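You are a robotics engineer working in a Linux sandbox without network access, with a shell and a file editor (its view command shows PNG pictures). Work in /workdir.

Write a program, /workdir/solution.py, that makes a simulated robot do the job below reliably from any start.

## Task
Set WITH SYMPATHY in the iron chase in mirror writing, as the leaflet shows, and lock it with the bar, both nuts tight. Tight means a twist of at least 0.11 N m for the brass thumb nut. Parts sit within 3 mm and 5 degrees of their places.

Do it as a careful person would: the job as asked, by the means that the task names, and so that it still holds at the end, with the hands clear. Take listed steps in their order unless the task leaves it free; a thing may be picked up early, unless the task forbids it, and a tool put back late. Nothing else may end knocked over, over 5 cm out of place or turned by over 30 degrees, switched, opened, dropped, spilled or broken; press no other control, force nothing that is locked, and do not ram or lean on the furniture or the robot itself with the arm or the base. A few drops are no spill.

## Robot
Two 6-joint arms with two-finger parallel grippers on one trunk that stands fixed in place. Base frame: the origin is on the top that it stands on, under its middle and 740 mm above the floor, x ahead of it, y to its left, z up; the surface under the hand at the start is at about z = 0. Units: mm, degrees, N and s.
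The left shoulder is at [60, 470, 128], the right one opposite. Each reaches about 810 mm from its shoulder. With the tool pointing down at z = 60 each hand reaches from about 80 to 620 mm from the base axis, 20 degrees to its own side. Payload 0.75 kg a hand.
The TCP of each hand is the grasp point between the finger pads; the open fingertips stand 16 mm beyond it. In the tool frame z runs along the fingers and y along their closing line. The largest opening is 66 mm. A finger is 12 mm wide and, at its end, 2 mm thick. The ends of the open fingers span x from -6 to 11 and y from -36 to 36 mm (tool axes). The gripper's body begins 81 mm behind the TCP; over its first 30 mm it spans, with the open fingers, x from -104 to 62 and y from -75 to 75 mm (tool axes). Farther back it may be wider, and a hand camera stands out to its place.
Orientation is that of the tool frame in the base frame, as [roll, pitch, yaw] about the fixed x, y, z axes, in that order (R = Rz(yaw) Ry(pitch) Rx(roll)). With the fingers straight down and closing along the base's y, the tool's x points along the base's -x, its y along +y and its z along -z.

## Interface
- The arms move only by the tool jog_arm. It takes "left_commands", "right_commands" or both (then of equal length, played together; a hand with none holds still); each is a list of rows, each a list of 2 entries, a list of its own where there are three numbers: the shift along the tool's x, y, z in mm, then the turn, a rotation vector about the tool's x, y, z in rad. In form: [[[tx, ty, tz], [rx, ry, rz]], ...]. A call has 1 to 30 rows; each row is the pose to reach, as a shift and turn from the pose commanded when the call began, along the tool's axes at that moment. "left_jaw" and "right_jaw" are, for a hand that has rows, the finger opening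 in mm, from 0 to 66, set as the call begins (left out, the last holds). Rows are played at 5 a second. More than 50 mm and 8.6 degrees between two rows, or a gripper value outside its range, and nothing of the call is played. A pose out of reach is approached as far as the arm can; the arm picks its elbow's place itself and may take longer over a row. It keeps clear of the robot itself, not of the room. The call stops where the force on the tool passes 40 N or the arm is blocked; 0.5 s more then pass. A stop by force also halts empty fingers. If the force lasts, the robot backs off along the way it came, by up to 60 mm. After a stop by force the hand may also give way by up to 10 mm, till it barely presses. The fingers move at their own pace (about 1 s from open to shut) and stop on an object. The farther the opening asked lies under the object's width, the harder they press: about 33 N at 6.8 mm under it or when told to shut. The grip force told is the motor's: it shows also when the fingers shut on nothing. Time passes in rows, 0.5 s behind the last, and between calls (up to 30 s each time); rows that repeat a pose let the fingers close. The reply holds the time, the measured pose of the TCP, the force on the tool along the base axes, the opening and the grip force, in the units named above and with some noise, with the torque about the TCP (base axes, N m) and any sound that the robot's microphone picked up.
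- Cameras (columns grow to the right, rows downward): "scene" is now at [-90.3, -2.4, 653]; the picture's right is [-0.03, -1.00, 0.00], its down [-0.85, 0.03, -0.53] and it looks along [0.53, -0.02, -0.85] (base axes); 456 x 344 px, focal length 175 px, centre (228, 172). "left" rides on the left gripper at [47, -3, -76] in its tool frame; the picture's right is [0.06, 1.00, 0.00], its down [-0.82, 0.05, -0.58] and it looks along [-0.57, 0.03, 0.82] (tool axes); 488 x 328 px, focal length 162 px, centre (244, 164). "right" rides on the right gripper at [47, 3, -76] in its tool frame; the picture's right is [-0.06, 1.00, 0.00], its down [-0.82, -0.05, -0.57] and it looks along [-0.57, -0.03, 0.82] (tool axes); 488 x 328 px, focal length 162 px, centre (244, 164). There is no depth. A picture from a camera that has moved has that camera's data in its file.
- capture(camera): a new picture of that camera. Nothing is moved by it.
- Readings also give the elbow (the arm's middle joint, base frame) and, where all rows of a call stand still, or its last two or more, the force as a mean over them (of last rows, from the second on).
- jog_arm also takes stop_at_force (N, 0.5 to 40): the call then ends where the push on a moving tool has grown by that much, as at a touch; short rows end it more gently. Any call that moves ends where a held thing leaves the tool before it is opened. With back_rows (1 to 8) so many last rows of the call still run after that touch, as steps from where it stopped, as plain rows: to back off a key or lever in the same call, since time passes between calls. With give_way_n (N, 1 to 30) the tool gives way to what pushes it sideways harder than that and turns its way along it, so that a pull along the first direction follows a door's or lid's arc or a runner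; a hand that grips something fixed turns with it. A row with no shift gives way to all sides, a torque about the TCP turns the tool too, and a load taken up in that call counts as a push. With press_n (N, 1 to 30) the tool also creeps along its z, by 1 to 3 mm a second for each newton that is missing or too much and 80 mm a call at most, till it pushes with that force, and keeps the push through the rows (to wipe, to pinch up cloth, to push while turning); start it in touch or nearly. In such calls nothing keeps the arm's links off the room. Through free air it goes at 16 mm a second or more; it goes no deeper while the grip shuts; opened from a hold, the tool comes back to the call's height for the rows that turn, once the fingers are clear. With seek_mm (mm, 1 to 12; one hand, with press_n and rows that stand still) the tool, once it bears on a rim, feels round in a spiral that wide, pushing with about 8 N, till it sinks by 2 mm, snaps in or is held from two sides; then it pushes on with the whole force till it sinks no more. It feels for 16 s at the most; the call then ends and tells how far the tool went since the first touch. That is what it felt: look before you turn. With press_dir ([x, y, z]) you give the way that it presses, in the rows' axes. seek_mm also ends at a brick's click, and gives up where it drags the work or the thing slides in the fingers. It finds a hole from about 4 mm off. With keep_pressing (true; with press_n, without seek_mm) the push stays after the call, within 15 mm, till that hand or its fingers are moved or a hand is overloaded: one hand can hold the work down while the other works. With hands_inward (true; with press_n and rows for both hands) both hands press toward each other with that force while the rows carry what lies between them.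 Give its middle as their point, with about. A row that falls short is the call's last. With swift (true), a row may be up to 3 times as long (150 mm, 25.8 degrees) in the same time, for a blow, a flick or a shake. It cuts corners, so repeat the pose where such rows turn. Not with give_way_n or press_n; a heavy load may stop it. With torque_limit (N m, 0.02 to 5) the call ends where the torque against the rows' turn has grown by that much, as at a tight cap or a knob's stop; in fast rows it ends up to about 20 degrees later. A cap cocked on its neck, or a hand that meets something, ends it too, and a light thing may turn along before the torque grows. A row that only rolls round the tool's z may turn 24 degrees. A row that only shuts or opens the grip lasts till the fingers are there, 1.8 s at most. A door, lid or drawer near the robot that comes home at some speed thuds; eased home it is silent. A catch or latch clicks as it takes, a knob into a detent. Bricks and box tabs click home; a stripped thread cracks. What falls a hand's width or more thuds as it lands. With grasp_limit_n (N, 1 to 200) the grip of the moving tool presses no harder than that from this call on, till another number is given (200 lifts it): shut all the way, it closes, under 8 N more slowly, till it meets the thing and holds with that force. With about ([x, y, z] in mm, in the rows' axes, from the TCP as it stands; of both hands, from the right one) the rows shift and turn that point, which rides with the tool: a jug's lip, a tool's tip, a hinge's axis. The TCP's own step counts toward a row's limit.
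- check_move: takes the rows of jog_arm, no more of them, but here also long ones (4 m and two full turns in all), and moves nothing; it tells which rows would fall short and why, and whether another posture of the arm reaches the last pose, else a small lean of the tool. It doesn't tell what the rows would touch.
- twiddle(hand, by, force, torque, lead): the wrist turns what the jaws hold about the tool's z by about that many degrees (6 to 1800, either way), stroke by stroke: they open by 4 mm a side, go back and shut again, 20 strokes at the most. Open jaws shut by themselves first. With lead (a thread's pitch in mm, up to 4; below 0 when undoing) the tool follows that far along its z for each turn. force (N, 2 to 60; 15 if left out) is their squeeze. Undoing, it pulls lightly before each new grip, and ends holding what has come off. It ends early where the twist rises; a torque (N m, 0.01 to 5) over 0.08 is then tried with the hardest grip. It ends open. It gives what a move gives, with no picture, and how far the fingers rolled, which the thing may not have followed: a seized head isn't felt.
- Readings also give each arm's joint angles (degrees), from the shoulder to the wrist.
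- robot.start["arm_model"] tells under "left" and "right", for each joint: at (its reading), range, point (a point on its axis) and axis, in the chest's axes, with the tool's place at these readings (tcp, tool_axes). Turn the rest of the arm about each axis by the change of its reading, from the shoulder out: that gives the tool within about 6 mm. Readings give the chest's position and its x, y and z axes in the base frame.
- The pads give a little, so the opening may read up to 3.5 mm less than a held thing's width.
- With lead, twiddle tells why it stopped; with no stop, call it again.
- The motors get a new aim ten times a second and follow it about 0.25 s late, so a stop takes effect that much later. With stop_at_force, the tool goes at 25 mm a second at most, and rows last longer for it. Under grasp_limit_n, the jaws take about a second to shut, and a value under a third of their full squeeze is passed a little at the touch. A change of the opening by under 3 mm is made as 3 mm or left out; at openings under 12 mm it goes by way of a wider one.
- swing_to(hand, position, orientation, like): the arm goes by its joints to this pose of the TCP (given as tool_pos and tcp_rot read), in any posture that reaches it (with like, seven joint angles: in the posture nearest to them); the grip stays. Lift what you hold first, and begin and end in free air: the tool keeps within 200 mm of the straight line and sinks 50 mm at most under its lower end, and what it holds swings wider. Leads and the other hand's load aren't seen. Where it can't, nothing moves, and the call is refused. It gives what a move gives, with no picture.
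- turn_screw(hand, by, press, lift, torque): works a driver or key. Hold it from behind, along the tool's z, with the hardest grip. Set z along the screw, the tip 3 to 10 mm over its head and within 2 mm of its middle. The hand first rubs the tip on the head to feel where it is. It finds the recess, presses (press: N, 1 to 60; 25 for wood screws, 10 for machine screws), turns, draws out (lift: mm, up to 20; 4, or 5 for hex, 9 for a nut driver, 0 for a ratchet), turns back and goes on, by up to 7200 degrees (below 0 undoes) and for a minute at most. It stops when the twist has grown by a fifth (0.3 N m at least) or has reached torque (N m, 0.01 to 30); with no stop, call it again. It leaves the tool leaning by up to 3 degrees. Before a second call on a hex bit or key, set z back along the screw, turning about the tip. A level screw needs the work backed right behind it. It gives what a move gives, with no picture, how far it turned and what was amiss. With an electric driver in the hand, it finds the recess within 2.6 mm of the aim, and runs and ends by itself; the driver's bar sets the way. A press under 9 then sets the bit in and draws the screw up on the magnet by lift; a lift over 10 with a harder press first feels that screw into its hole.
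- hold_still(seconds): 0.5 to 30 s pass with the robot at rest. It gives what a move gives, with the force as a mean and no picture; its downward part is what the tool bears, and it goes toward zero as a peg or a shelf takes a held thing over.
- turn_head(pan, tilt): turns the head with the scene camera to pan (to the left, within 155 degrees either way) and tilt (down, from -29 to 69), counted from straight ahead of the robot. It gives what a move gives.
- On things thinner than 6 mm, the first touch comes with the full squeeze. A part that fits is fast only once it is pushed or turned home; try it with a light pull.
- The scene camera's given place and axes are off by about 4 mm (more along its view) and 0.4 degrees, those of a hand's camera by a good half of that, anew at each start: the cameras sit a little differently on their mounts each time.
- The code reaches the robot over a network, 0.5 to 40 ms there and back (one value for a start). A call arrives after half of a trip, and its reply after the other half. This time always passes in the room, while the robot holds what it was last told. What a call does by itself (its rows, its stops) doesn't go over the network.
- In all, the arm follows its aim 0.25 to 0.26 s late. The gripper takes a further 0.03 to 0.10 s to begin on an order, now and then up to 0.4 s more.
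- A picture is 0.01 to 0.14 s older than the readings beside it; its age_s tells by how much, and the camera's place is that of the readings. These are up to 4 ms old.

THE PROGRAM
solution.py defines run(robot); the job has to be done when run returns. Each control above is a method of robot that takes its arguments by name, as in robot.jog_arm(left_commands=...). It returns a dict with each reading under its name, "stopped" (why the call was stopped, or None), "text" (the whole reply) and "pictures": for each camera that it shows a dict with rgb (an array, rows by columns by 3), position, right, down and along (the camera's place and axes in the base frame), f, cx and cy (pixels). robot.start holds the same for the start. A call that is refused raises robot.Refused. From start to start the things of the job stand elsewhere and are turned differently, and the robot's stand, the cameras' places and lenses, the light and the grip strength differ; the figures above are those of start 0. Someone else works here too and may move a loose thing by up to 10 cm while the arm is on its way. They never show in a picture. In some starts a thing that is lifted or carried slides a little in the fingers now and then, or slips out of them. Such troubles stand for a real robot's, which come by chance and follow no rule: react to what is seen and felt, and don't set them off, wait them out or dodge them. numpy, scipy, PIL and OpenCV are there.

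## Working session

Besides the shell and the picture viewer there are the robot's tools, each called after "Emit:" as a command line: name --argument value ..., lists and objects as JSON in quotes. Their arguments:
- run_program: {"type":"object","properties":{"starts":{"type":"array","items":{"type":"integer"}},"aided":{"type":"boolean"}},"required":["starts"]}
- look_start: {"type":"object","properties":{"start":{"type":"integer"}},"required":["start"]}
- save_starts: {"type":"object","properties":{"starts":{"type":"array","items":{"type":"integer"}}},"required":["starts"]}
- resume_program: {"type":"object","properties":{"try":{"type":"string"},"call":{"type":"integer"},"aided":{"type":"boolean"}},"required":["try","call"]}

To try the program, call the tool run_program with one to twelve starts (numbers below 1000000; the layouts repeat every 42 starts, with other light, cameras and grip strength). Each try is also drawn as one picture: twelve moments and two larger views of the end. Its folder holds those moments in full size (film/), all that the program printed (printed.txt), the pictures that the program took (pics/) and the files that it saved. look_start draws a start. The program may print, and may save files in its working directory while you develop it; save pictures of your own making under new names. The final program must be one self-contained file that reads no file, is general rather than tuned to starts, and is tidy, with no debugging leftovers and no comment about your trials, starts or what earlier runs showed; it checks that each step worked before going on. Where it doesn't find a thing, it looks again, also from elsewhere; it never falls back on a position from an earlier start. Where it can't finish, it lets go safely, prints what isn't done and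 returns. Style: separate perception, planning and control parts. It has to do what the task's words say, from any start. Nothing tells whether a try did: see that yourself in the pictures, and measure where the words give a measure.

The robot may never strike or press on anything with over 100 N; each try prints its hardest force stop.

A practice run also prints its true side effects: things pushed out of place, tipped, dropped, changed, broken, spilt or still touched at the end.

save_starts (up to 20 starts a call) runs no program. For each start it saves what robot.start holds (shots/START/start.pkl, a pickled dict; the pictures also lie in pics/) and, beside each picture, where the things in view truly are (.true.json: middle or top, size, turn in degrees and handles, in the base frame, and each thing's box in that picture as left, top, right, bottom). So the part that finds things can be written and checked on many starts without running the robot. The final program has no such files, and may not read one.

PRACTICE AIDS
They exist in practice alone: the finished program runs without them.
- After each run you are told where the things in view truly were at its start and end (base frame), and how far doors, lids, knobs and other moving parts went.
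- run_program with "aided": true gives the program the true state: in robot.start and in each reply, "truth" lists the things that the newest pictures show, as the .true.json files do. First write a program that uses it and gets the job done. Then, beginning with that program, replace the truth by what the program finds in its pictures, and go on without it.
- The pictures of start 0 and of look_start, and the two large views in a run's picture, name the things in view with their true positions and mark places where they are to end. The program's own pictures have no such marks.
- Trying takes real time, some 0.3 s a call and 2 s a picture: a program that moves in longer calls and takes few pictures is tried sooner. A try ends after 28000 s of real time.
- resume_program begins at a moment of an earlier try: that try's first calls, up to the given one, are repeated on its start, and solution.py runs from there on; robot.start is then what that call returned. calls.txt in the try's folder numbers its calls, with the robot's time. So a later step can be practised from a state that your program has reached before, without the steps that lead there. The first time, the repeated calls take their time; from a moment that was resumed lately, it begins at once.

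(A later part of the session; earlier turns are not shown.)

```bash
cd /workdir; sed -n 1,330p src/80*
```

```text
class Scout:
    """Moves the hands about and keeps the bench's parts up to date from their pictures."""

    LOW, HIGH = np.array([-225.0, -480.0]), np.array([205.0, 480.0])

    def __init__(self, robot):
        base = inverse(self._find_mat(robot))
        self.bench = Bench()
        self.arms = [Arm(robot, name, base) for name in ('left', 'right')]
        self.planner = Planner(self.bench, self.arms, base)

    @staticmethod
    def _find_mat(robot):
        mat = find_mat(robot.start['pictures']['scene'])
        for pan, tilt in itertools.product((0, 25, -25), (58, 45)):
            if mat is None:
                robot.turn_head(pan=pan, tilt=tilt)
                mat = find_mat(robot.capture(camera='scene')['pictures']['scene'])
        if mat is None:
            raise Trouble('the mat was not found')
        return mat

    def _go(self, arm, goal, **options):
        if not arm.in_step:
            arm.resume_aim()
        if np.linalg.norm(goal[:3, 3] - arm.tool()[:3, 3]) > 150:
            arm.anchor = np.eye(4)
        load = load_points(arm.load.shape, arm.held) if arm.load else None
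        path = (self.planner.route(arm, arm.joints, goal, load, arm.load)
                or self.planner.route(arm, arm.joints, goal, load, arm.load, room=0.1))
        if path is None:
            raise Trouble(f'no free way for the {arm.name} arm')
        arm.parked = False
        arm.follow(path, 50 if arm.load else 70, rest=1, **options)

    def park(self, arm):
        if not arm.parked:
            self._go(arm, arm.calibration.shoulder @ pose(tool_down(0), (250, 0, 90)))
            arm.parked = True

    def travel(self, arm, goal, jaw=None):
        """Takes a hand to a pose through free air, with the other arm out of the way."""
        for other in self.arms:
            if other is not arm:
                self.park(other)
        self._go(arm, goal, **({} if jaw is None else {arm.name + '_jaw': jaw}))

    def back_off(self, arm):
        """Draws a hand out of the parts: an empty one along its fingers, a loaded one straight up."""
        if not arm.in_step:
            arm.resume_aim()
        tool = arm.tool()
        if arm.load:
            rise = SAFE_HEIGHT - 12 - apply(tool @ arm.held, arm.load.shape.corners)[:, 2].min()
            if rise > 0:
                arm.reach(shift(z=min(rise, 15)) @ tool, 8, free=False)
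                arm.follow(arm.line(shift(z=rise) @ tool) + [arm.solve(backed_off(tool))], 20, free=False)
        elif apply(tool, TIP)[2] < SAFE_HEIGHT:
            arm.reach(tool @ shift(z=-12), 7)
            arm.reach(backed_off(tool), rest=1)

    def observe(self, stations):
        """The views from these arms and tool poses."""
        views = []
        for arm in sorted(self.arms, key=lambda arm: arm.parked):
            goals = [tool for taker, tool in stations if taker is arm]
            while goals:
                goals.sort(key=lambda tool: -np.abs((arm.solve(tool) - arm.joints) * (3, 3, 3, 1, 1, 0.8)).max())
                try:
                    self.travel(arm, goals.pop(), 66)
                    views.append(arm.look())
                    say('  view', arm.name, arm.tool()[:3, 3], views[-1].located, len(arm.calibration.sightings), difference(arm.tool(), arm.calibration.tool(arm.joints)) * DD)  #dev
                except Trouble as trouble:
                    say('  view failed', trouble)  #dev
                    self.back_off(arm)
        return views

    def calibrate(self):
        """Lets each arm learn its errors from the mat, starting at a corner, where no grid line can be mistaken."""
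        views = []
        for arm, side in zip(self.arms, (1, -1)):
            for x, y, yaw, tilt in ((-20, 310, 45, 0), (30, 400, -60, -12), (-60, 330, -20, 12), (60, 270, 80, 0)):
                choices = [pose(tool_down(side * (yaw + more) * DEG, tilt * DEG), (x, side * y, 135)) for more in (0, -30, 30, -60)]
                views += self.observe([(arm, tool) for tool in choices if self.planner.strain(arm, tool) < NEVER][:1])
        return views

    def survey(self, low, high, views=()):
        """Looks over the table between two corners, forgets the loose parts that are gone and adds new ones."""
        low, high = np.maximum(low, self.LOW), np.minimum(high, self.HIGH)
        points = lattice(*[np.linspace(a, b, int((b - a) / 35) + 2) for a, b in zip(low, high)], [20.0])
        count = 3 + int(np.prod(high - low) / 26000)
        stations = self.planner.viewpoints(points, UP, count, (120,), (-15, 0, 15, 30), 25 + count * 1.5, views)
        views = list(views) + self.observe(stations)
        if len(views) > count:
            views = [arm.calibration.locate(view.picture, view.opening, False)
                     for arm in self.arms for view in views if view.calibration is arm.calibration]
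        for part in [part for part in self.bench.parts if not part.set and part.shape is not CHASE]:
            if (part.centre[:2] > low).all() and (part.centre[:2] < high).all():
                chosen = views_of(views, part.corners, 7)
                if not chosen or self.bench.fit(part, chosen).match < 0.5:
                    self.bench.parts.remove(part)
        self.bench.discover(views, low, high)
        for part in [part for part in self.bench.parts if not part.sure and not part.studies]:
            self.study(part)
        say('bench', *['\n    ' + desc(part) for part in self.bench.parts])  #dev

    def study(self, part):
        """Looks at a part from several sides and reads it anew; drops it from the bench if nothing is there."""
        faces = np.vstack([np.eye(3), -np.eye(3)])
        normals = faces @ part.frame[:3, :3].T
        shown = normals[:, 2] > -0.5
        points = apply(part.frame, faces * part.shape.half)
        stations = self.planner.viewpoints(points[shown], normals[shown], 3, (80, 110), (-15, 0, 15, 30, 45), 25, part.views)
        views = part.views[-5:] + self.observe(stations)
        say('study', desc(part))  #dev
        self.bench.parts.remove(part)
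        if part.shape.name in BLOCKS:
            found = [self.bench.best_block(views, part.frame, part.shape.half), self.bench.find_block(views, part.centre)]
        else:
            found = [self.bench.fit(Part(part.shape, part.frame), views, (7, 4, 2.5, 1.5))]
        best = max(filter(None, found), key=lambda other: other.gain, default=None)
        say('   ->', *[other and desc(other) for other in found])  #dev
        if best and best.match > 0.42 and self.bench.has_room(best):
            best.studies = part.studies + 1
            self.bench.parts.append(best)

    def search(self, shape, place):
        """Looks for a missing part in ever wider circles."""
        say('search', shape.name, place)  #dev
        count = len(self.bench.parts)
        for radius in (45, 135, 1000):
            radius += shape.half.max() - 15
            self.survey(place[:2] - radius, place[:2] + radius)
            if len(self.bench.parts) > count:
                return

    def lose(self, part, place):
        self.bench.parts.remove(part)
        self.search(part.shape, place)

    def confirm(self, part, view, read):
        """Checks in a close view that a part is still where it was, and that a block is the one it was taken for."""
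        moved = self.bench.track(part, view)
        say('    pick', moved, desc(self.bench.last))  #dev
        if moved is None:
            self.lose(part, part.centre)
        if moved is None or moved > 4:
            raise Trouble(f'the {part.shape.name} was not where it had been seen')
        if read and not self.bench.read_again(part):
            raise Trouble(f'the {part.shape.name} had been misread')
        if read and not part.sure and part.studies < 2:
            self.study(part)
            raise Trouble(f'the {part.shape.name} could not be read')

    def find_again(self, part, view, expected):
        """Measures a part that has just been put down or pushed."""
        part.frame = expected
        self.bench.fit(part, [view], (5, 3, 2, 1.5))
        say('    rest', desc(part), difference(part.frame, expected) * DD)  #dev
        if part.match < 0.55:
            count = len(self.bench.parts)
            self.study(part)
            if len(self.bench.parts) < count:
                self.search(part.shape, expected[:3, 3])
        elif part.shape.name in BLOCKS and not part.sure:
            self.bench.read_again(part)

    def check_chase(self, view):
        """Measures the chase in a view; False if it isn't where it was."""
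        chase, solids = self.bench.chase, self.bench.around(self.bench.chase)
        fits = [fit_edges(Part(CHASE, chase.frame), [view], solids, reaches, (give, give, 1e-3, 1e-5, 1e-5, give / 120))
                for give, reaches in ((0.15, (2, 1.5)), (2, (4, 2.5, 1.5)), (5, (12, 7, 4, 2.5, 1.5)))]
        best = fits[np.argmax([found.gain - doubt for found, doubt in zip(fits, (0, 5, 10))])]
        say('    chase', view.located, fits.index(best), *[f'{f.gain:.0f}' for f in fits], f'm{best.match:.2f}', best.centre[:2], f'{heading(best.frame) / DEG:.2f}')  #dev
        if best.match > 0.45:
            self.bench.move(chase, best.frame)
        return best.match > 0.45

    def find_chase(self):
        """Finds the chase after it has been moved, with what is set in it."""
        old = self.bench.chase
        filling = [part for part in self.bench.parts if part.set]
        self.bench.parts = [part for part in self.bench.parts if part not in filling + [old]]
        self.survey(old.centre[:2] - 220, old.centre[:2] + 220)
        new = (self.bench.of(CHASE) or [old])[0]
        self.bench.parts = [part for part in self.bench.parts if not within(part, new)] + filling + [old]
        self.bench.move(old, new.frame)


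def within(part, chase):
    return (np.abs(apply(inverse(chase.frame), part.centre))[:2] < CHASE_HALF[:2]).all()


class Setter:
    """Picks the parts and sets them in the chase."""

    def __init__(self, scout):
        self.scout, self.bench, self.planner = scout, scout.bench, scout.planner
        self.filled, self.started = [None] * len(SLOTS), {}

    def offset(self, part, index):
        """A part's shift and turn from its place, in the chase's axes."""
        frame = inverse(self.bench.chase.frame) @ part.frame
        steps = [difference(frame @ turned, SLOTS[index].frame) for turned in symmetries(part.shape)]
        return min(steps, key=lambda step: abs(step[5])) * (1, 1, 1, 1, 1, part.shape is not NUT)

    def is_placed(self, part, index):
        """Whether a part lies so near its place that what follows will bring it home."""
        x, y, z, *angles = self.offset(part, index)
        if part.shape is NUT:
            return np.hypot(x, y) < 2 and -2 < z < 8 and np.linalg.norm(angles) < 6 * DEG
        if part.shape is STRIP:
            return -30 < x < 3 and abs(y) < 4 and part.flat and abs(z) < 2 and abs(angles[2]) < 10 * DEG
        if part.shape is BAR:
            return np.hypot(x, y) < 2 and z + STUD_Y * abs(angles[0]) < 3
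        closing = SLOTS[index + 1].shape is not STRIP and SLOTS[index + 1].spare < 10
        return -3.5 < x < 2 and -2 < y < (1.3 if closing else 3.5) and z < 2 and np.linalg.norm(angles) < 4 * DEG

    def mark_set(self, part, index):
        say('HOME', index, part.shape.name, self.offset(part, index) * DD, 't', max(arm.reply['clock'] for arm in self.scout.arms), f'cpu {time.process_time():.0f}')  #dev
        self.filled[index], part.set = part, True

    def enclose(self, arm, goal):
        """Brings open fingers round a part."""
        arm.reach(goal @ shift(z=-22))
        arm.settle(goal @ shift(z=-22), 1.2, 3, 3)
        arm.creep(goal)
        rep(arm, '    at', goal)  #dev
        if (inverse(arm.tool()) @ goal)[2, 3] > 6 or arm.settle(goal, 0.9, 1, 5) > 2.5:
            raise Trouble('the fingers did not get round a part')

    def take(self, move):
        """Checks that the part is as expected, grips it and lifts it."""
        part, (_, arm, grasp, opening) = move.part, move.pick
        self.scout.travel(arm, backed_off(part.frame @ grasp.hold), opening)
        KIND[0] = 'pick'  #dev
        self.scout.confirm(part, arm.look(), move.rest is None and part.shape.name in BLOCKS)
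        self.enclose(arm, part.frame @ grasp.hold)
        arm.set_jaw(0)
        rep(arm, '    shut', part.frame @ grasp.hold)  #dev
        if not -4.5 < arm.opening - grasp.width < 1.5:
            arm.set_jaw(opening)
            raise Trouble(f'the grip on the {part.shape.name} failed')
        held = inverse(arm.tool()) @ part.frame
        held = nudged(held, np.r_[0, -held[1, 3], 0, np.cross(held[:3, :3] @ grasp.hold[:3, 1], (0, 1, 0))])
        arm.load, arm.held, part.views = part, held, []
        self.scout.back_off(arm)

    def check_load(self, arm):
        """Measures in a new picture how the part sits in the fingers. Returns the view."""
        KIND[0] = 'held'  #dev
        view, part = arm.look(), arm.load
        tool, tries = arm.tool(), []
        for reaches, spread in (((4, 2.5, 1.5), (1, 0.3, 1.2, 0.01, 0.1, 0.015)),
                                ((12, 8, 4, 2.5, 1.5), (3, 0.3, 3, 0.01, 0.2, 0.015))):
            if not tries or tries[0].match < 0.6:
                tries.append(fit_edges(Part(part.shape, part.frame), [view], [], reaches, spread, tool[:3, :3]))
        best = max(tries, key=lambda found: found.gain)
        say('    held', f'm{best.match:.2f} n{best.support:.0f}', tries.index(best), difference(inverse(tool) @ best.frame, arm.held) * DD, arm.opening)  #dev
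        if best.match < 0.4:
            raise Trouble(f'the {part.shape.name} is not seen in the fingers')
        part.frame, arm.held = best.frame, inverse(tool) @ best.frame
        return view

    def let_go(self, arm, spare=11):
        part = arm.load
        part.frame, part.flat = arm.tool() @ arm.held, False
        arm.load = None
        arm.set_jaw(arm.opening + spare)
        self.scout.back_off(arm)

    def check_rest(self, arm, part, expected):
        KIND[0] = 'rest'  #dev
        view = arm.look()
        if within(part, self.bench.chase):
            self.scout.check_chase(view)
        self.scout.find_again(part, view, expected)

    def lay_down(self, arm, target, rest):
        part = arm.load
        self.scout.travel(arm, shift(z=55) @ target @ inverse(arm.held))
        with contextlib.suppress(Trouble):
            self.check_load(arm)
        goal = shift(z=1) @ target @ inverse(arm.held)
        arm.reach(shift(z=14) @ goal)
        arm.creep(goal)
        rep(arm, '    down', goal)  #dev
        self.let_go(arm)
        self.check_rest(arm, part, rest)

    def _tool(self, arm, target, x, y, z, roll=0.0):
        """The tool's pose that has the load so far from a target, in the chase's axes."""
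        return self.bench.chase.frame @ nudged(target, np.array([x, y, z, roll, 0, 0])) @ inverse(arm.held)

    def _aim(self, arm):
        if not self.scout.check_chase(self.check_load(arm)):
            raise Trouble('the chase is not where it was')

    def _bring(self, arm, target, *offset, limit=3.0, give=3.0):
        """Creeps with the load to an offset from a target; it must get there within a limit."""
        goal = self._tool(arm, target, *offset)
        arm.creep(goal, 4)
        rep(arm, '    bring' + str(np.round(offset[:3], 1)), goal)  #dev
        if arm.miss(goal, give) > limit:
            raise Trouble(f'the {arm.load.shape.name} met something on its way')

    def set_block(self, arm, index, target):
        """Lowers a block beside its place and slides it against the back and its neighbour.

        The last of a row has no room beside it: it slides in from the front, along the side wall."""
        spare, front = SLOTS[index].spare, -BLOCK_DEPTH
        neighbour = index > 0 and SLOTS[index - 1].shape is not STRIP
        gap = max(self.offset(self.filled[index - 1], index - 1)[1], 0) if neighbour else 0
        if spare > 10:
            way = [(-4, gap + 4, 3), (1.5, gap + 3, 6), (1.2, -2.2, 6)]
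        else:
            way = [(front - 4, spare - 4, 3), (front - 3, spare + 1.5, 6), (front + 5, spare + 1, 3.8),
                   (1.5, spare + 0.6, 6), (1, spare / 2, 6)]
        self.scout.travel(arm, self._tool(arm, target, *way[0][:2], 45))
        self._aim(arm)
        arm.reach(self._tool(arm, target, *way[0][:2], 28), 12)
        for x, y, limit in way:
            self._bring(arm, target, x, y, 1.5, limit=limit)
        self.let_go(arm)

    def set_strip(self, arm, index, target):
        """Dips one end of a strip in, touches the wall with it, and lays the strip a finger's room from the type."""
        back = min(SLOTS[index].spare - 1.3, 15)
```

```bash
cd /workdir; sed -n 331,600p src/80*
```

```text
        entry, roll = -back + 3 * (back < 15), 3 * DEG
        self.scout.travel(arm, self._tool(arm, target, entry, 3.5, 45))
        self._aim(arm)
        arm.reach(self._tool(arm, target, entry, 3.5, 30, roll), 12)
        self._bring(arm, target, entry, 3.5, 13.5, roll)
        self._bring(arm, target, entry, -2.3, 13.5, roll, limit=6)
        self._bring(arm, target, -back, -1, 3, limit=4)
        self.let_go(arm, 5)

    def push_strip(self, part, index):
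        """Pushes a strip that lies in the chase up to the type, which packs the row."""
        choice = self.planner.push(SLOTS[index])
        if choice is None:
            raise Trouble('the strip is out of reach')
        arm, tool = choice[0], inverse(self.bench.chase.frame) @ choice[1]
        self.scout.travel(arm, backed_off(self.bench.chase.frame @ shift(-15) @ tool), PUSH_OPENING)
        self.check_rest(arm, part, part.frame)
        if part not in self.bench.parts or not self.is_placed(part, index):
            raise Trouble('the strip does not lie flat in the chase')
        chase, behind = self.bench.chase.frame, self.offset(part, index)[0] - 7
        arm.reach(chase @ shift(behind, 0, 16) @ tool)
        for ahead in (behind, 5.5, -5):
            arm.creep(chase @ shift(ahead) @ tool)
            rep(arm, '    push', chase @ tool)  #dev
        self.scout.back_off(arm)
        self.check_rest(arm, part, chase @ SLOTS[index].frame)
        step = self.offset(part, index)
        for k in range(index):  #dev
            if self.filled[k] and self.filled[k].shape is not STRIP and k > index - 9:  #dev
                b = fit_edges(Part(self.filled[k].shape, self.filled[k].frame), part.views[-1:], self.bench.around(self.filled[k]), (4, 2.5, 1.5), FLAT)  #dev
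                say('      row', k, f'm{b.match:.2f} n{b.support:.0f}', self.offset(b, k)[[0, 1, 5]] * (1, 1, 57.3))  #dev
        if part in self.bench.parts and part.flat and step[0] - STRIP_HALF[1] * abs(step[5]) > -1.2:
            self.mark_set(part, index)

    def _peck(self, arm, target, aside, above, holes):
        """Lowers the load onto the studs' tops, harder if it seems to give. True if they have gone into its holes."""
        feet = np.array([(0, y, -arm.load.shape.half[2]) for y in holes])
        for push in (5, 8):
            arm.creep(self._tool(arm, target, *aside, above - push), 2)
            rep(arm, '    peck', self._tool(arm, target, *aside, above))  #dev
            self._aim(arm)
            depth = STUD_TOP - apply(inverse(self.bench.chase.frame) @ arm.load.frame, feet)[:, 2].max()
            say('    holes', (apply(inverse(self.bench.chase.frame) @ arm.load.frame, feet) - (STUD_X, 0, STUD_TOP)).ravel())  #dev
            if not 1.6 < depth < 3:
                break
        return depth > 2.6

    def thread_on(self, arm, target, holes):
        """Brings the load's holes over the studs and lowers it a little, again and again till they are in."""
        above = STUD_TOP - target[2, 3] + arm.load.shape.half[2]
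        self.scout.travel(arm, self._tool(arm, target, 0, 0, above + 22))
        self._aim(arm)
        for attempt in range(14):
            aside = rz(2.4 * attempt)[:2, 0] * 0.6 * max(attempt - 1, 0) ** 0.5
            arm.reach(self._tool(arm, target, *aside, above + 4), 6)
            self._aim(arm)
            arm.settle(self._tool(arm, target, *aside, above + 3), 0.45, 1.5)
            rep(arm, '    over', self._tool(arm, target, *aside, above + 3))  #dev
            if self._peck(arm, target, aside, above, holes):
                return
        raise Trouble(f'the {arm.load.shape.name} would not go on')

    def set_bar(self, arm, index, target):
        """Threads the bar on the studs, dips one end in, touches the wall with it and lowers the other."""
        self.thread_on(arm, target, (-STUD_Y, STUD_Y))
        for side in (1, -1, 1, -1):
            for x, y, z, roll in ((0, 2, 18, 3), (0, 2, 14, 3), (-0.5, -3.3, 14, 3), (-0.5, -2.2, 7, 0)):
                goal = self._tool(arm, target, x, side * y, z, side * roll * DEG)
                arm.creep(goal, 4)
                rep(arm, f'    dip {side} {z}', goal)  #dev
            if (arm.tool() - goal)[2, 3] < 2.5:
                return self.let_go(arm, 5)
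        raise Trouble('the bar does not go down')

    def set_nut(self, arm, index, target):
        self.thread_on(arm, target, (0,))
        nut, arm.load = arm.load, None
        nut.set, self.started[index] = True, [nut, 0.0]
        self.turn_nut(arm, index)

    def resume_nut(self, nut, index):
        """Takes hold again of a nut that was left on its stud."""
        nut.set, self.started[index] = True, self.started.get(index, [nut, 0.0])
        choice = self.planner.easiest([self._hold_nut(index, yaw) for yaw in np.arange(0, 360, 30) * DEG])
        if choice is None:
            raise Trouble('the nut is out of reach')
        arm, tool = choice[0], inverse(nut.frame) @ choice[1]
        self.scout.travel(arm, backed_off(nut.frame @ tool), NUT_OPENING + 5)
        height = self._nut_height(arm, index)
        self.started[index][1] = max(self.started[index][1], (THREAD - height + 1.5) * 2 * np.pi)
        self.enclose(arm, nut.frame @ tool)
        self._grip_nut(arm)
        self.turn_nut(arm, index)

    def _nut_height(self, arm, index):
        """How far a started nut is seen to be above the bar. One that isn't on its stud is looked for."""
        view, nut = arm.look(), self.started[index][0]
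        self.scout.check_chase(view)
        seen = fit_edges(Part(NUT, nut.frame), [view], self.bench.around(nut), (5, 3, 2, 1.5), (0.3, 0.3, 4, 1e-4, 1e-4, 1e-4))
        say('    nut', seen.match, self.offset(seen, index) * DD)  #dev
        if seen.match < 0.45:
            del self.started[index]
            self.scout.lose(nut, nut.centre)
            raise Trouble('the nut is not on its stud')
        return self.offset(seen, index)[2]

    def _grip_nut(self, arm):
        arm.set_jaw(0)
        if arm.opening < 23:
            arm.set_jaw(NUT_OPENING)
            raise Trouble('the grip on the nut failed')

    def _hold_nut(self, index, yaw):
        """The tool's pose on a started nut, which has sunk by the thread's pitch of 1 mm for each turn."""
        nut, turned = self.started[index]
        nut.frame = self.bench.chase.frame @ shift(z=max(THREAD - turned / (2 * np.pi), 0)) @ SLOTS[index].frame
        return nut.frame @ pose(rz(yaw)) @ NUT_HOLD

    def _swivel(self, arm, index, angle, **options):
        """Takes the hand clockwise round a nut's axis. Returns the last pose aimed at."""
        start = heading(inverse(self._hold_nut(index, 0) @ inverse(NUT_HOLD)) @ arm.tool() @ inverse(NUT_HOLD))
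        tools = [self._hold_nut(index, start - part) for part in np.linspace(0, angle, 2 + int(abs(angle) / (15 * DEG)))[1:]]
        arm.follow([arm.solve(tool) for tool in tools], 70, free=False, **options)
        return tools[-1]

    def _stroke(self, arm, index, end):
        """Turns a gripped nut till the wrist's roll is at an end, by small steps near the bar. True if it is tight."""
        twists = [0.0]
        while arm.joints[5] < end - 3 * DEG:
            start, free_run = arm.joints[5], THREAD * 2 * np.pi - self.started[index][1]
            angle = min(end - start, max(free_run, (4 if twists[-1] > 0.05 else 10) * DEG))
            goal = self._swivel(arm, index, angle, **({'torque_limit': 0.15} if angle > 20 * DEG else {}))
            self.started[index][1] += arm.joints[5] - start
            twists.append(arm.twist())
            rep(arm, f'      turn {self.started[index][1] / DEG:.0f} tw {twists[-1]:.2f} {arm.reply[arm.name + "_torque"][2]}', goal)  #dev
            if twists[-1] > 0.24 or max(twists[:-3], default=0) > max(0.13, max(twists[-3:]) - 0.01):
                return True
        return False

    def turn_nut(self, arm, index):
        """Screws down the nut between the fingers, stroke by stroke."""
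        low, high = arm.roll_range()
        say('    range', low / DEG, high / DEG, arm.joints / DEG)  #dev
        try:
            while not self._stroke(arm, index, high):
                if self.started[index][1] > 10 * 2 * np.pi:
                    raise Trouble('the nut does not get tight')
                arm.set_jaw(NUT_OPENING)
                goal = self._swivel(arm, index, low - arm.joints[5])
                rep(arm, '    back', goal)  #dev
                arm.settle(goal, 1.2, 1.5, 3)
                self._grip_nut(arm)
                rep(arm, '    shut', goal)  #dev
        finally:
            arm.set_jaw(NUT_OPENING)
        self.scout.back_off(arm)
        if self._nut_height(arm, index) < 4:
            self.mark_set(self.started[index][0], index)

    def fill(self, index):
        """Does the next step toward having a slot filled."""
        slot, chase = SLOTS[index], self.bench.chase
        if index in self.started:
            return self.resume_nut(self.started[index][0], index)
        loose = [part for part in self.bench.of(slot.shape) if not part.set]
        for part in loose:
            if self.is_placed(part, index):
                return {STRIP: self.push_strip, NUT: self.resume_nut}.get(slot.shape, self.mark_set)(part, index)
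        inside = [part for part in self.bench.parts if not part.set and part is not chase and within(part, chase)]
        strays = [part for part in inside if part not in loose]
        parts = [part for part in loose if part in inside] or [part for part in loose if part.sure] or loose
        if strays or not parts:
            return self.carry(self.planner.relay(strays[0]), index) if strays else self.look_for(slot.shape, index)
        self.carry(self.planner.next_move(parts, [chase.frame @ slot.frame @ turned for turned in symmetries(slot.shape)]), index)

    def carry(self, move, index):
        if move is None:
            raise Trouble('no way was found to grip a part')
        part, arm, origin = move.part, move.pick.arm, move.part.frame
        say(f'move {index} {desc(part)} {arm.name} cost {move.cost:.1f} open {move.pick.opening} tilt {lean(part.frame @ move.pick.grasp.hold @ pose(ry(np.pi))) / DEG:.0f}', 'direct' if move.rest is None else move.target[:3, 3])  #dev
        target = inverse(self.bench.chase.frame) @ move.target
        try:
            self.take(move)
            if move.rest is not None:
                return self.lay_down(arm, move.target, move.rest)
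            {STRIP: self.set_strip, BAR: self.set_bar, NUT: self.set_nut}.get(part.shape, self.set_block)(arm, index, target)
            if part.shape is not NUT:
                self.check_rest(arm, part, part.frame if part.shape is STRIP else self.bench.chase.frame @ target)
        except Trouble as trouble:
            say('trouble', trouble)  #dev
            self.planner.failures.append((arm, origin @ move.pick.grasp.hold))
            if arm.load:
                self.put_back(arm, origin)
            raise

    def put_back(self, arm, origin):
        """After trouble, takes what a hand still holds back to where it lay, or looks for what it has lost."""
        part = arm.load
        for _ in range(3):
            with contextlib.suppress(Trouble):
                arm.set_jaw(0)
                if arm.opening < 5:
                    break
                self.scout.back_off(arm)
                self.lay_down(arm, origin, origin)
            if not arm.load:
                return
        place = arm.tool()[:3, 3]
        self.empty_hand(arm)
        self.scout.lose(part, place)

    def empty_hand(self, arm):
        """Lowers what a hand may hold straight down, lets go of it and backs off."""
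        if arm.load and arm.opening > 5:
            bottom = apply(arm.tool() @ arm.held, arm.load.shape.corners)[:, 2].min()
            with contextlib.suppress(Trouble):
                arm.creep(shift(z=self.bench.level(arm.tool()[:3, 3]) - bottom) @ arm.tool())
        if arm.load:
            arm.load = None
            arm.set_jaw(arm.opening + 10)
        self.scout.back_off(arm)

    def look_for(self, shape, index):
        """Looks closer at the parts that may have been misread, turns them up, or else looks everywhere."""
        doubtful = [part for part in self.bench.parts if not part.set and part.shape is not CHASE
                    and (not part.sure or len(self.bench.of(part.shape)) > NEEDED[part.shape])]
        part = min(doubtful, key=lambda part: part.studies, default=None)
        if part and part.studies < 2:
            self.scout.study(part)
        elif part and not part.sure and part.studies < 4 and lean(part.frame) > 45 * DEG:
            part.studies += 1
            self.carry(self.planner.relay(part), index)
        else:
            self.scout.survey(self.scout.LOW, self.scout.HIGH)

    def work(self):
        steps = collections.Counter()
        for k in range(START[0]): self.filled[k] = False  #dev
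        while None in self.filled:
            index = self.filled.index(None)
            self.scout.arms[0].robot.note('state', state=snap(self))  #dev
            if index >= STOP[0]: return  #dev
            steps[index] += 1
            if steps[index] > 16:
                raise Trouble(f'the {SLOTS[index].shape.name} could not be set')
            try:
                self.fill(index)
            except Trouble as trouble:
                say('TROUBLE', trouble)  #dev
                for arm in self.scout.arms:
                    with contextlib.suppress(Trouble):
                        self.empty_hand(arm)


def run(robot):
    robot = Logged(robot)  #dev
    scout = Scout(robot)
    try:
        scout.survey(scout.LOW, scout.HIGH, scout.calibrate())
        Setter(scout).work()
    except Trouble as trouble:
        print('Not done:', trouble)
    for arm in scout.arms:
        scout.park(arm)
```

```bash
cd /workdir; ls dev tmp | head -120; cat dev/build.sh dev/ed.py dev/lg.sh dev/state.py dev/crop.py; cat dev/devhead.py 2>/dev/null | head -80
```

```text
dev:
__pycache__
base.py
build.sh
crop.py
data.py
devhead.py
e_disc.py
ed.py
efit.py
grid.py
lg.sh
plot.py
replay.py
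sol.py
state.py
x_bar0.py
x_close.py
x_fine.py
x_hold.py
x_nut0.py
x_probe.py
x_push.py
x_survey.py
xlib.py

tmp:
006_start0.pkl
006_start0b.pkl
006_start1.pkl
006_start1b.pkl
a.png
a.py
a.txt
b.txt
body.pkl
boxes.pkl
d1.py
d2.py
d3.py
d4.py
d5.py
d6.py
d7.py
e.py
e1.py
e2.py
e3.py
f.py
f2.py
f3.py
f4.py
f5.py
f6.py
fingers.pkl
g.py
glyph0.pkl
j.py
k.py
left.png
leg.py
m.png
m.py
m0.png
m1.png
m1.py
m2.png
m2.py
m3.png
mk.py
mont.py
o.png
o.py
own.pkl
plan0.py
r.py
r1.py
right.png
scene.png
set.pkl
st_28_103.pkl
st_28_104.pkl
st_28_107.pkl
st_28_108.pkl
st_28_111.pkl
t.py
t1.py
tr.py
v.py
x.py
x_body.py
x_settle.py
#!/bin/bash
# build.sh [extra python line] : dev build; build.sh final : tidy build
cd /workdir
cat src/*.py dev/devhead.py > dev/sol.py
if [ "$1" = final ]; then cat src/*.py | grep -v '#dev$' > solution.py
elif [ -f "$1" ]; then cat dev/sol.py "$1" > solution.py
else (cat dev/sol.py; echo "$1") > solution.py; fi
python3 -c "import ast;ast.parse(open('solution.py').read())"; python3 -m pyflakes solution.py 2>/dev/null | head
def sub(f,a,b):
    import glob
    f=glob.glob(f'/workdir/src/{f}*')[0]; s=open(f).read(); assert s.count(a)==1,(f,s.count(a),a); open(f,'w').write(s.replace(a,b))
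def cut(f,a,b,new):
    import glob
    f=glob.glob(f'/workdir/src/{f}*')[0]; s=open(f).read(); assert s.count(a)==1,(f,s.count(a),a); i=s.index(a); j=s.index(b,i+1) if b else len(s); open(f,'w').write(s[:i]+new+s[j:])
#!/bin/bash
# lg.sh run start [extra-exclude] : filtered log
F='seed|  view |^    [A-Za-z]+\(|settle|^bench|chase True|held m'
[ -n "$3" ] && F="$F|$3"
grep -v -E "$F" /workdir/runs/$(printf %03d $1)_start$2/dev.txt | cut -c1-${W:-170}
# state(run,start,t=None): Scout+Setter of the current code in the state that a run had at its last fill() before clock t
import sys,os,pickle,importlib.util; sys.path.insert(0,'/workdir/dev')
from replay import *
def snap(st):
    sc=st.scout
    return dict(clock=max(a.reply['clock'] for a in sc.arms), base=sc.planner.base,
      parts=[dict(name=p.shape.name,frame=p.frame.copy(),match=p.match,flat=p.flat,set=p.set,sure=p.sure,studies=p.studies) for p in sc.bench.parts],
      filled=[sc.bench.parts.index(p) if p in sc.bench.parts else None for p in st.filled],
      arms=[dict(values=a.calibration.values.copy(),joints=a.joints.copy(),aim=a.aim.copy(),anchor=a.anchor.copy(),parked=a.parked) for a in sc.arms],
      failures=[(a.name,f) for a,f in sc.planner.failures])
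def states(run,start):
    d=rundir(run,start); S=[k['state'] for n,k,r in load(d,False) if n=='note:state']
    if S: return S
    f=f'/workdir/tmp/st_{run}_{start}.pkl'
    if not os.path.exists(f):
        sp=importlib.util.spec_from_file_location('old',d+'/solution.py'); m=importlib.util.module_from_spec(sp); sp.loader.exec_module(m)
        m.Logged=lambda r:r; fill=m.Setter.fill
        def f2(s,i): S.append(snap(s)); return fill(s,i)
        m.Setter.fill=f2
        try: m.run(Replay(d))
        except Exception as e: print('replay end',repr(e))
        pickle.dump(S,open(f,'wb'))
    return pickle.load(open(f,'rb'))
class Fake:
    class Refused(Exception): pass
    def __init__(s,start): s.start=start; s.checks=0
    def check_move(s,**k): s.checks+=1; return {'text':'ok'}
    def note(s,*a,**k): pass
SH={s.name:s for s in [*sol.BLOCKS.values(),sol.STRIP,sol.BAR,sol.NUT,sol.CHASE]}
def state(run,start,t=1e9,k=None):
    S=states(run,start); s=S[k] if k is not None else [x for x in S if x['clock']<=t][-1]
    sc=sol.Scout(Fake(load(rundir(run,start))[0][2]))
    for q in s['parts']:
        p=sol.Part(SH[q['name']],q['frame']); p.__dict__.update({a:b for a,b in q.items() if a not in('name','frame')}); sc.bench.parts.append(p)
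    for a,q in zip(sc.arms,s['arms']):
        a.calibration.values=q['values']; a.calibration._unpack(); a.joints,a.aim,a.anchor,a.parked=q['joints'],q['aim'],q['anchor'],q['parked']
    sc.planner.failures=[(sc.arms[n=='right'],f) for n,f in s['failures']]
    st=sol.Setter(sc); st.filled=[None if i is None else sc.bench.parts[i] for i in s['filled']]
    return sc,st
# crop.py run start t0 t1 [size] : central crops of pictures between two clock times, several runs separated by '/'
import sys; sys.path.insert(0,'/workdir/dev')
from replay import *
ims=[]
for a in ' '.join(sys.argv[1:]).split('/'):
    a=a.split()
    V=[v for v in views(rundir(a[0],a[1])) if float(a[2])<=v.clock<=float(a[3])]
    print([(v.clock,v.kind,v.call) for v in V])
    for v in V:
        im=pic(v,s=3); ims.append(im[3*70:3*250,3*124:3*364])
montage(ims[:6],2 if len(ims)<5 else 3,'/workdir/tmp/o.png')


import sys, time, pickle, os
sys.path.insert(0, '/workdir/dev')
from base import Logged
np.set_printoptions(precision=2, suppress=True, linewidth=200)
cv2.setNumThreads(1)
_log = open('dev.txt' if '/runs/' in os.getcwd() else os.environ.get('DEVLOG', '/dev/null'), 'w', buffering=1)
KIND, STOP, START, DD = ["survey"], [99], [0], np.array([1, 1, 1, 57.3, 57.3, 57.3])
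def say(*a): print(*a, file=_log)
def desc(p): return f"{p.shape.name}({p.centre[0]:.1f},{p.centre[1]:.1f},{p.centre[2]:.1f}) y{heading(p.frame)/DEG:.0f} t{lean(p.frame)/DEG:.0f} m{p.match:.2f} g{p.gain:.0f} v{len(p.views)}{'F' * p.flat}{'?' * (not p.sure)}"
def rep(a, label, T):
    r = a.reply; t = a.tool()
    say(label, 't', r['clock'], (difference(t, T) * DD).round(1), 'F', r[a.name + '_wrist_force'], 'o', r[a.name + '_opening'], r[a.name + '_grasp_force'])
def snap(st):
    sc=st.scout
    return dict(clock=max(a.reply['clock'] for a in sc.arms), base=sc.planner.base,
      parts=[dict(name=p.shape.name,frame=p.frame.copy(),match=p.match,flat=p.flat,set=p.set,sure=p.sure,studies=p.studies) for p in sc.bench.parts],
      filled=[sc.bench.parts.index(p) if p in sc.bench.parts else None for p in st.filled],
      arms=[dict(values=a.calibration.values.copy(),joints=a.joints.copy(),aim=a.aim.copy(),anchor=a.anchor.copy(),parked=a.parked) for a in sc.arms],
      failures=[(a.name,f) for a,f in sc.planner.failures])
```

```bash
cd /workdir; for s in 101 102 105; do echo == $s; W=150 dev/lg.sh 28 $s 'pick|shut|    at |chase' | grep -n -A42 'HOME 1 ' | cut -c1-150 | head -46; done
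```

```text
== 101
14:HOME 1 W [-0.26  0.32 -0.    0.    0.    0.32] t 126.9 cpu 16
15-move 2 I(-47.0,-153.8,22.5) y-68 t0 m0.83 g133 v7F left cost 0.0 open 44 tilt 0 direct
16-    read True I(-46.9,-153.8,22.5) y-68 t0 m0.84 g164 v8F
17-    bring[-4.   4.3  1.5] t 141.1 [ 0.4 -0.4  1.2  0.1 -0.   0. ] F [0.0, 0.2, 1.2] o 28.9 27.1
18-    bring[1.5 3.3 1.5] t 142.3 [-1.3  0.2  0.4 -0.2  0.1 -0.1] F [-4.5, 3.0, 0.4] o 28.9 26.8
19-    bring[ 1.2 -2.2  1.5] t 143.5 [-0.8  3.3 -1.   0.4  0.5  0.2] F [-5.4, 6.9, 1.5] o 28.9 26.7
20-    rest I(-5.0,-8.7,28.5) y-84 t6 m0.64 g17 v1 [-0.23 -1.99 -0.28 -6.06 -0.97  5.96]
21-TROUBLE no way was found to grip a part
22-TROUBLE no way was found to grip a part
23-TROUBLE no way was found to grip a part
24-TROUBLE no way was found to grip a part
25-TROUBLE no way was found to grip a part
26-TROUBLE no way was found to grip a part
27-TROUBLE no way was found to grip a part
28-TROUBLE no way was found to grip a part
29-TROUBLE no way was found to grip a part
30-TROUBLE no way was found to grip a part
31-TROUBLE no way was found to grip a part
32-TROUBLE no way was found to grip a part
33-TROUBLE no way was found to grip a part
34-TROUBLE no way was found to grip a part
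35-TROUBLE no way was found to grip a part
== 102
19:HOME 1 W [-0.36  0.32 -0.   -0.    0.   -0.27] t 148.8 cpu 15
20-move 2 I(127.7,-200.8,22.5) y119 t0 m0.74 g120 v7F left cost 4.4 open 39 tilt 30 direct
21-    read True I(127.7,-200.8,22.5) y119 t0 m0.76 g151 v8F
22-    bring[-4.   4.3  1.5] t 171.3 [ 1.4 -1.3  1.3 -0.3 -0.4 -0. ] F [0.2, -0.4, 2.3] o 29.0 27.8
23-    bring[1.5 3.3 1.5] t 172.4 [-1.1  0.1  0.1  0.2 -0.1  0. ] F [-4.8, 3.8, 1.3] o 29.0 28.1
24-    bring[ 1.2 -2.2  1.5] t 173.5 [-0.3  4.5 -0.1  0.7  0.6  0.3] F [-5.2, 8.3, 0.9] o 29.0 27.9
25-    rest I(-5.0,-6.5,28.8) y-90 t0 m0.39 g1 v1F? [-0.39  0.14 -0.   -0.   -0.   -0.11]
26-study I(-5.0,-6.5,28.8) y-90 t0 m0.39 g1 v1F?
27-   -> S(-4.8,-6.7,28.8) y91 t0 m0.36 g-14 v4F? butterfly(-4.6,-20.1,26.3) y-90 t178 m0.50 g24 v4?
28-search I [-4.59 -6.68 28.8 ]
== 105
27:HOME 1 W [-0.45  0.33 -0.   -0.    0.    0.21] t 163.5 cpu 24
28-move 2 I(123.7,64.2,22.5) y-50 t0 m0.80 g139 v7F left cost 1.8 open 44 tilt 20 direct
29-    read True I(123.7,64.2,22.5) y130 t0 m0.81 g165 v8F
30-    bring[-4.   4.3  1.5] t 183.1 [-0.6 -0.4  2.1 -0.  -0.1  0.1] F [0.6, -0.2, 0.7] o 29.0 23.0
31-    bring[1.5 3.3 1.5] t 184.3 [-1.3  0.1  0.6 -0.  -0.2  0. ] F [-1.8, 2.3, 0.0] o 29.0 23.0
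32-    bring[ 1.2 -2.2  1.5] t 185.4 [-0.4  1.7  0.7 -0.  -0.1  0.1] F [-4.1, 5.0, 1.0] o 29.0 22.7
33-    rest I(-5.4,-5.5,27.5) y-91 t5 m0.49 g6 v1? [-0.38  1.21 -1.31 -2.29  4.   -0.61]
34-study I(-5.4,-5.5,27.5) y-91 t5 m0.49 g6 v1?
35-   -> I(-5.7,-6.4,26.9) y91 t174 m0.38 g-3 v4? None
36-search I [-5.03 -6.71 28.8 ]
37-study I(-5.8,9.9,23.1) y-108 t90 m0.82 g45 v3F?
38-   -> I(-5.6,10.3,23.1) y114 t90 m0.71 g90 v6F butterfly(-4.9,-12.6,27.1) y-89 t114 m0.38 g-6 v6?
39-TROUBLE no way was found to grip a part
40-TROUBLE no way was found to grip a part
41-TROUBLE no way was found to grip a part
42-TROUBLE no way was found to grip a part
43-TROUBLE no way was found to grip a part
44-TROUBLE no way was found to grip a part
45-TROUBLE no way was found to grip a part
46-TROUBLE no way was found to grip a part
47-TROUBLE no way was found to grip a part
48-TROUBLE no way was found to grip a part
49-TROUBLE no way was found to grip a part
50-TROUBLE no way was found to grip a part
51-TROUBLE no way was found to grip a part
52-TROUBLE no way was found to grip a part
53-TROUBLE no way was found to grip a part
```

```bash
cd /workdir; for s in 100 101 102 103 104 105 106 107 108 110 111 112; do echo == $s; grep -E '^HOME' runs/028_start$s/dev.txt | awk '{gsub(/[\[\]]/," "); printf "%s:%s(%.1f,%.1f,%.1f) ", $2,$3,$4,$5,$9} END {print ""}'; done; python3 dev/crop.py 28 103 96 98 / 28 112 458 500
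```

```text
== 100
0:butterfly(-0.3,-0.0,-0.2) 1:W(-0.5,-0.1,-0.2) 2:I(-1.6,0.5,1.6) 3:T(-0.5,0.3,-0.7) 4:H(-0.4,0.1,-0.5) 5:butterfly(-0.6,1.6,-0.2) 6:strip(-0.4,-0.1,-0.2) 7:S(-0.8,0.2,0.1) 8:Y(-2.0,-0.1,0.5) 9:M(-0.1,-0.1,-0.1) 10:P(-0.4,0.5,-0.6) 11:A(-0.4,0.4,0.0) 12:T(-2.1,0.0,0.8) 13:H(-1.5,0.1,-0.4) 14:Y(-0.7,1.4,-0.2) 15:strip(0.1,0.3,-0.1) 16:bar(-1.1,-1.0,0.1) 17:nut(0.0,0.0,0.0) 18:nut(0.0,-0.0,-0.0) 
== 101
0:butterfly(-0.2,0.4,-0.2) 1:W(-0.3,0.3,0.3) 
== 102
0:butterfly(-0.5,0.2,-0.2) 1:W(-0.4,0.3,-0.3) 
== 103
0:butterfly(-0.4,-0.0,0.5) 1:W(-2.0,0.1,-0.0) 2:I(-0.6,0.9,2.2) 3:T(-0.2,0.0,0.2) 4:H(-1.3,0.3,-0.1) 5:butterfly(-0.5,-0.2,0.2) 6:strip(-0.5,0.1,0.0) 7:S(-1.3,0.3,-0.1) 8:Y(-1.0,0.5,-0.3) 9:M(-0.7,0.1,-0.1) 10:P(-0.8,0.2,0.6) 11:A(-0.8,0.3,0.1) 12:T(-0.9,0.5,-0.3) 13:H(-1.6,0.8,0.5) 14:Y(-1.1,0.8,0.9) 15:strip(-0.2,-0.3,0.0) 
== 104
0:butterfly(-0.9,0.4,0.5) 1:W(-1.0,0.0,0.0) 2:I(-1.3,1.7,3.0) 3:T(-0.5,0.6,0.6) 4:H(-0.5,0.3,-0.2) 5:butterfly(-0.6,0.2,0.2) 6:strip(-0.2,-0.3,-0.1) 7:S(-0.8,0.2,0.1) 8:Y(-0.6,-0.4,0.2) 9:M(-0.5,-0.0,-0.3) 10:P(-0.8,0.5,-0.6) 11:A(-0.6,0.5,-0.1) 12:T(-0.9,-0.2,-0.1) 13:H(-1.0,0.2,0.1) 14:Y(-1.0,0.6,0.1) 
== 105
0:butterfly(-0.4,0.0,-0.1) 1:W(-0.5,0.3,0.2) 
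== 106
0:butterfly(-0.3,0.0,-0.0) 1:W(-0.1,0.2,-0.0) 2:I(-0.2,1.0,0.8) 3:T(-0.0,0.5,0.6) 4:H(-0.1,0.1,0.4) 5:butterfly(-0.3,1.4,0.2) 6:strip(-0.1,0.1,0.0) 7:S(-0.2,-0.1,-0.3) 8:Y(-0.2,0.4,0.5) 9:M(-0.1,-0.0,-0.1) 10:P(-0.2,0.6,-0.0) 11:A(-0.5,0.4,-0.1) 12:T(-0.2,-0.1,0.1) 13:H(-0.4,0.2,0.3) 14:Y(-0.6,2.0,-0.7) 15:strip(0.4,0.2,-0.2) 16:bar(-1.1,-1.2,0.1) 17:nut(0.0,0.0,-0.0) 18:nut(0.0,-0.0,-0.0) 
== 107
0:butterfly(-0.4,0.6,0.3) 1:W(-0.4,0.1,-0.3) 2:I(-0.5,0.6,-0.2) 3:T(-0.3,0.3,-0.2) 4:H(-0.6,0.5,0.2) 5:butterfly(-0.4,0.4,-0.3) 6:strip(-0.5,0.2,-0.2) 7:S(-0.6,0.1,-0.5) 8:Y(-0.5,-0.4,-0.4) 9:M(-0.3,-0.1,-0.5) 10:P(-0.7,1.5,2.0) 11:A(-0.2,0.6,-0.3) 12:T(-1.5,0.5,0.2) 
== 108
0:butterfly(-0.2,-0.0,0.0) 1:W(-0.1,0.1,0.3) 2:I(-0.3,1.0,2.2) 3:T(-0.1,0.3,-0.1) 4:H(-0.6,0.2,0.5) 5:butterfly(-0.3,0.6,-0.1) 6:strip(-0.4,-0.1,-0.0) 7:S(-0.1,-0.1,-0.1) 8:Y(-1.3,0.4,0.5) 9:M(-0.3,-0.2,-0.2) 10:P(-0.2,0.6,1.4) 11:A(-0.3,0.5,-0.1) 
== 110
0:butterfly(-0.4,0.4,-0.3) 1:W(-0.1,-0.4,0.3) 2:I(-0.5,0.1,0.1) 3:T(-0.2,0.2,0.1) 4:H(-0.3,0.0,-0.0) 5:butterfly(-0.4,0.6,0.2) 6:strip(-0.3,0.1,0.1) 7:S(-0.5,0.2,0.2) 8:Y(-0.3,-0.1,0.3) 9:M(-0.4,0.2,0.2) 10:P(-0.6,0.3,0.5) 11:A(-0.3,0.3,-0.2) 12:T(-1.8,0.8,0.0) 13:H(-0.7,0.4,0.9) 14:Y(-0.6,0.5,0.3) 15:strip(-0.0,-0.1,0.1) 16:bar(-0.6,-1.2,0.1) 17:nut(0.0,0.0,0.0) 18:nut(0.0,-0.0,0.0) 
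== 111
0:butterfly(-1.2,0.5,-0.2) 1:W(-0.2,-0.1,-0.1) 2:I(-0.8,0.3,0.2) 3:T(-1.2,0.6,-0.8) 4:H(-0.4,0.2,0.1) 5:butterfly(-0.6,0.4,0.2) 6:strip(-0.4,0.6,-0.1) 7:S(-0.5,0.3,0.1) 8:Y(-0.6,-0.3,0.5) 9:M(-0.3,-0.1,-0.1) 10:P(-0.9,0.1,1.2) 11:A(-0.3,0.2,0.1) 12:T(-1.0,1.1,0.4) 
== 112
0:butterfly(-0.4,-0.5,-0.2) 1:W(-0.3,0.3,-0.1) 2:I(-0.9,1.8,-0.4) 3:T(-0.5,0.1,-0.2) 4:H(-0.8,0.2,0.3) 5:butterfly(-0.4,0.5,-0.1) 6:strip(-0.0,-0.1,0.1) 7:S(0.2,0.1,0.1) 8:Y(-0.7,-0.1,0.1) 9:M(0.1,0.1,0.2) 10:P(-0.3,0.2,1.4) 11:A(-0.7,0.5,0.5) 12:T(-0.5,0.9,-0.6) 13:H(-0.6,0.3,0.1) 14:Y(-0.7,0.9,-0.2) 15:strip(0.2,-0.3,-0.1) 16:bar(-0.5,-0.8,0.1) 17:nut(0.0,0.0,-0.0) 18:nut(0.0,-0.0,-0.0) 
[(97.1, 'held', 290)]
[(458.7, 'pick', 579), (466.3, 'pick', 609), (487.1, 'held', 623)]
```

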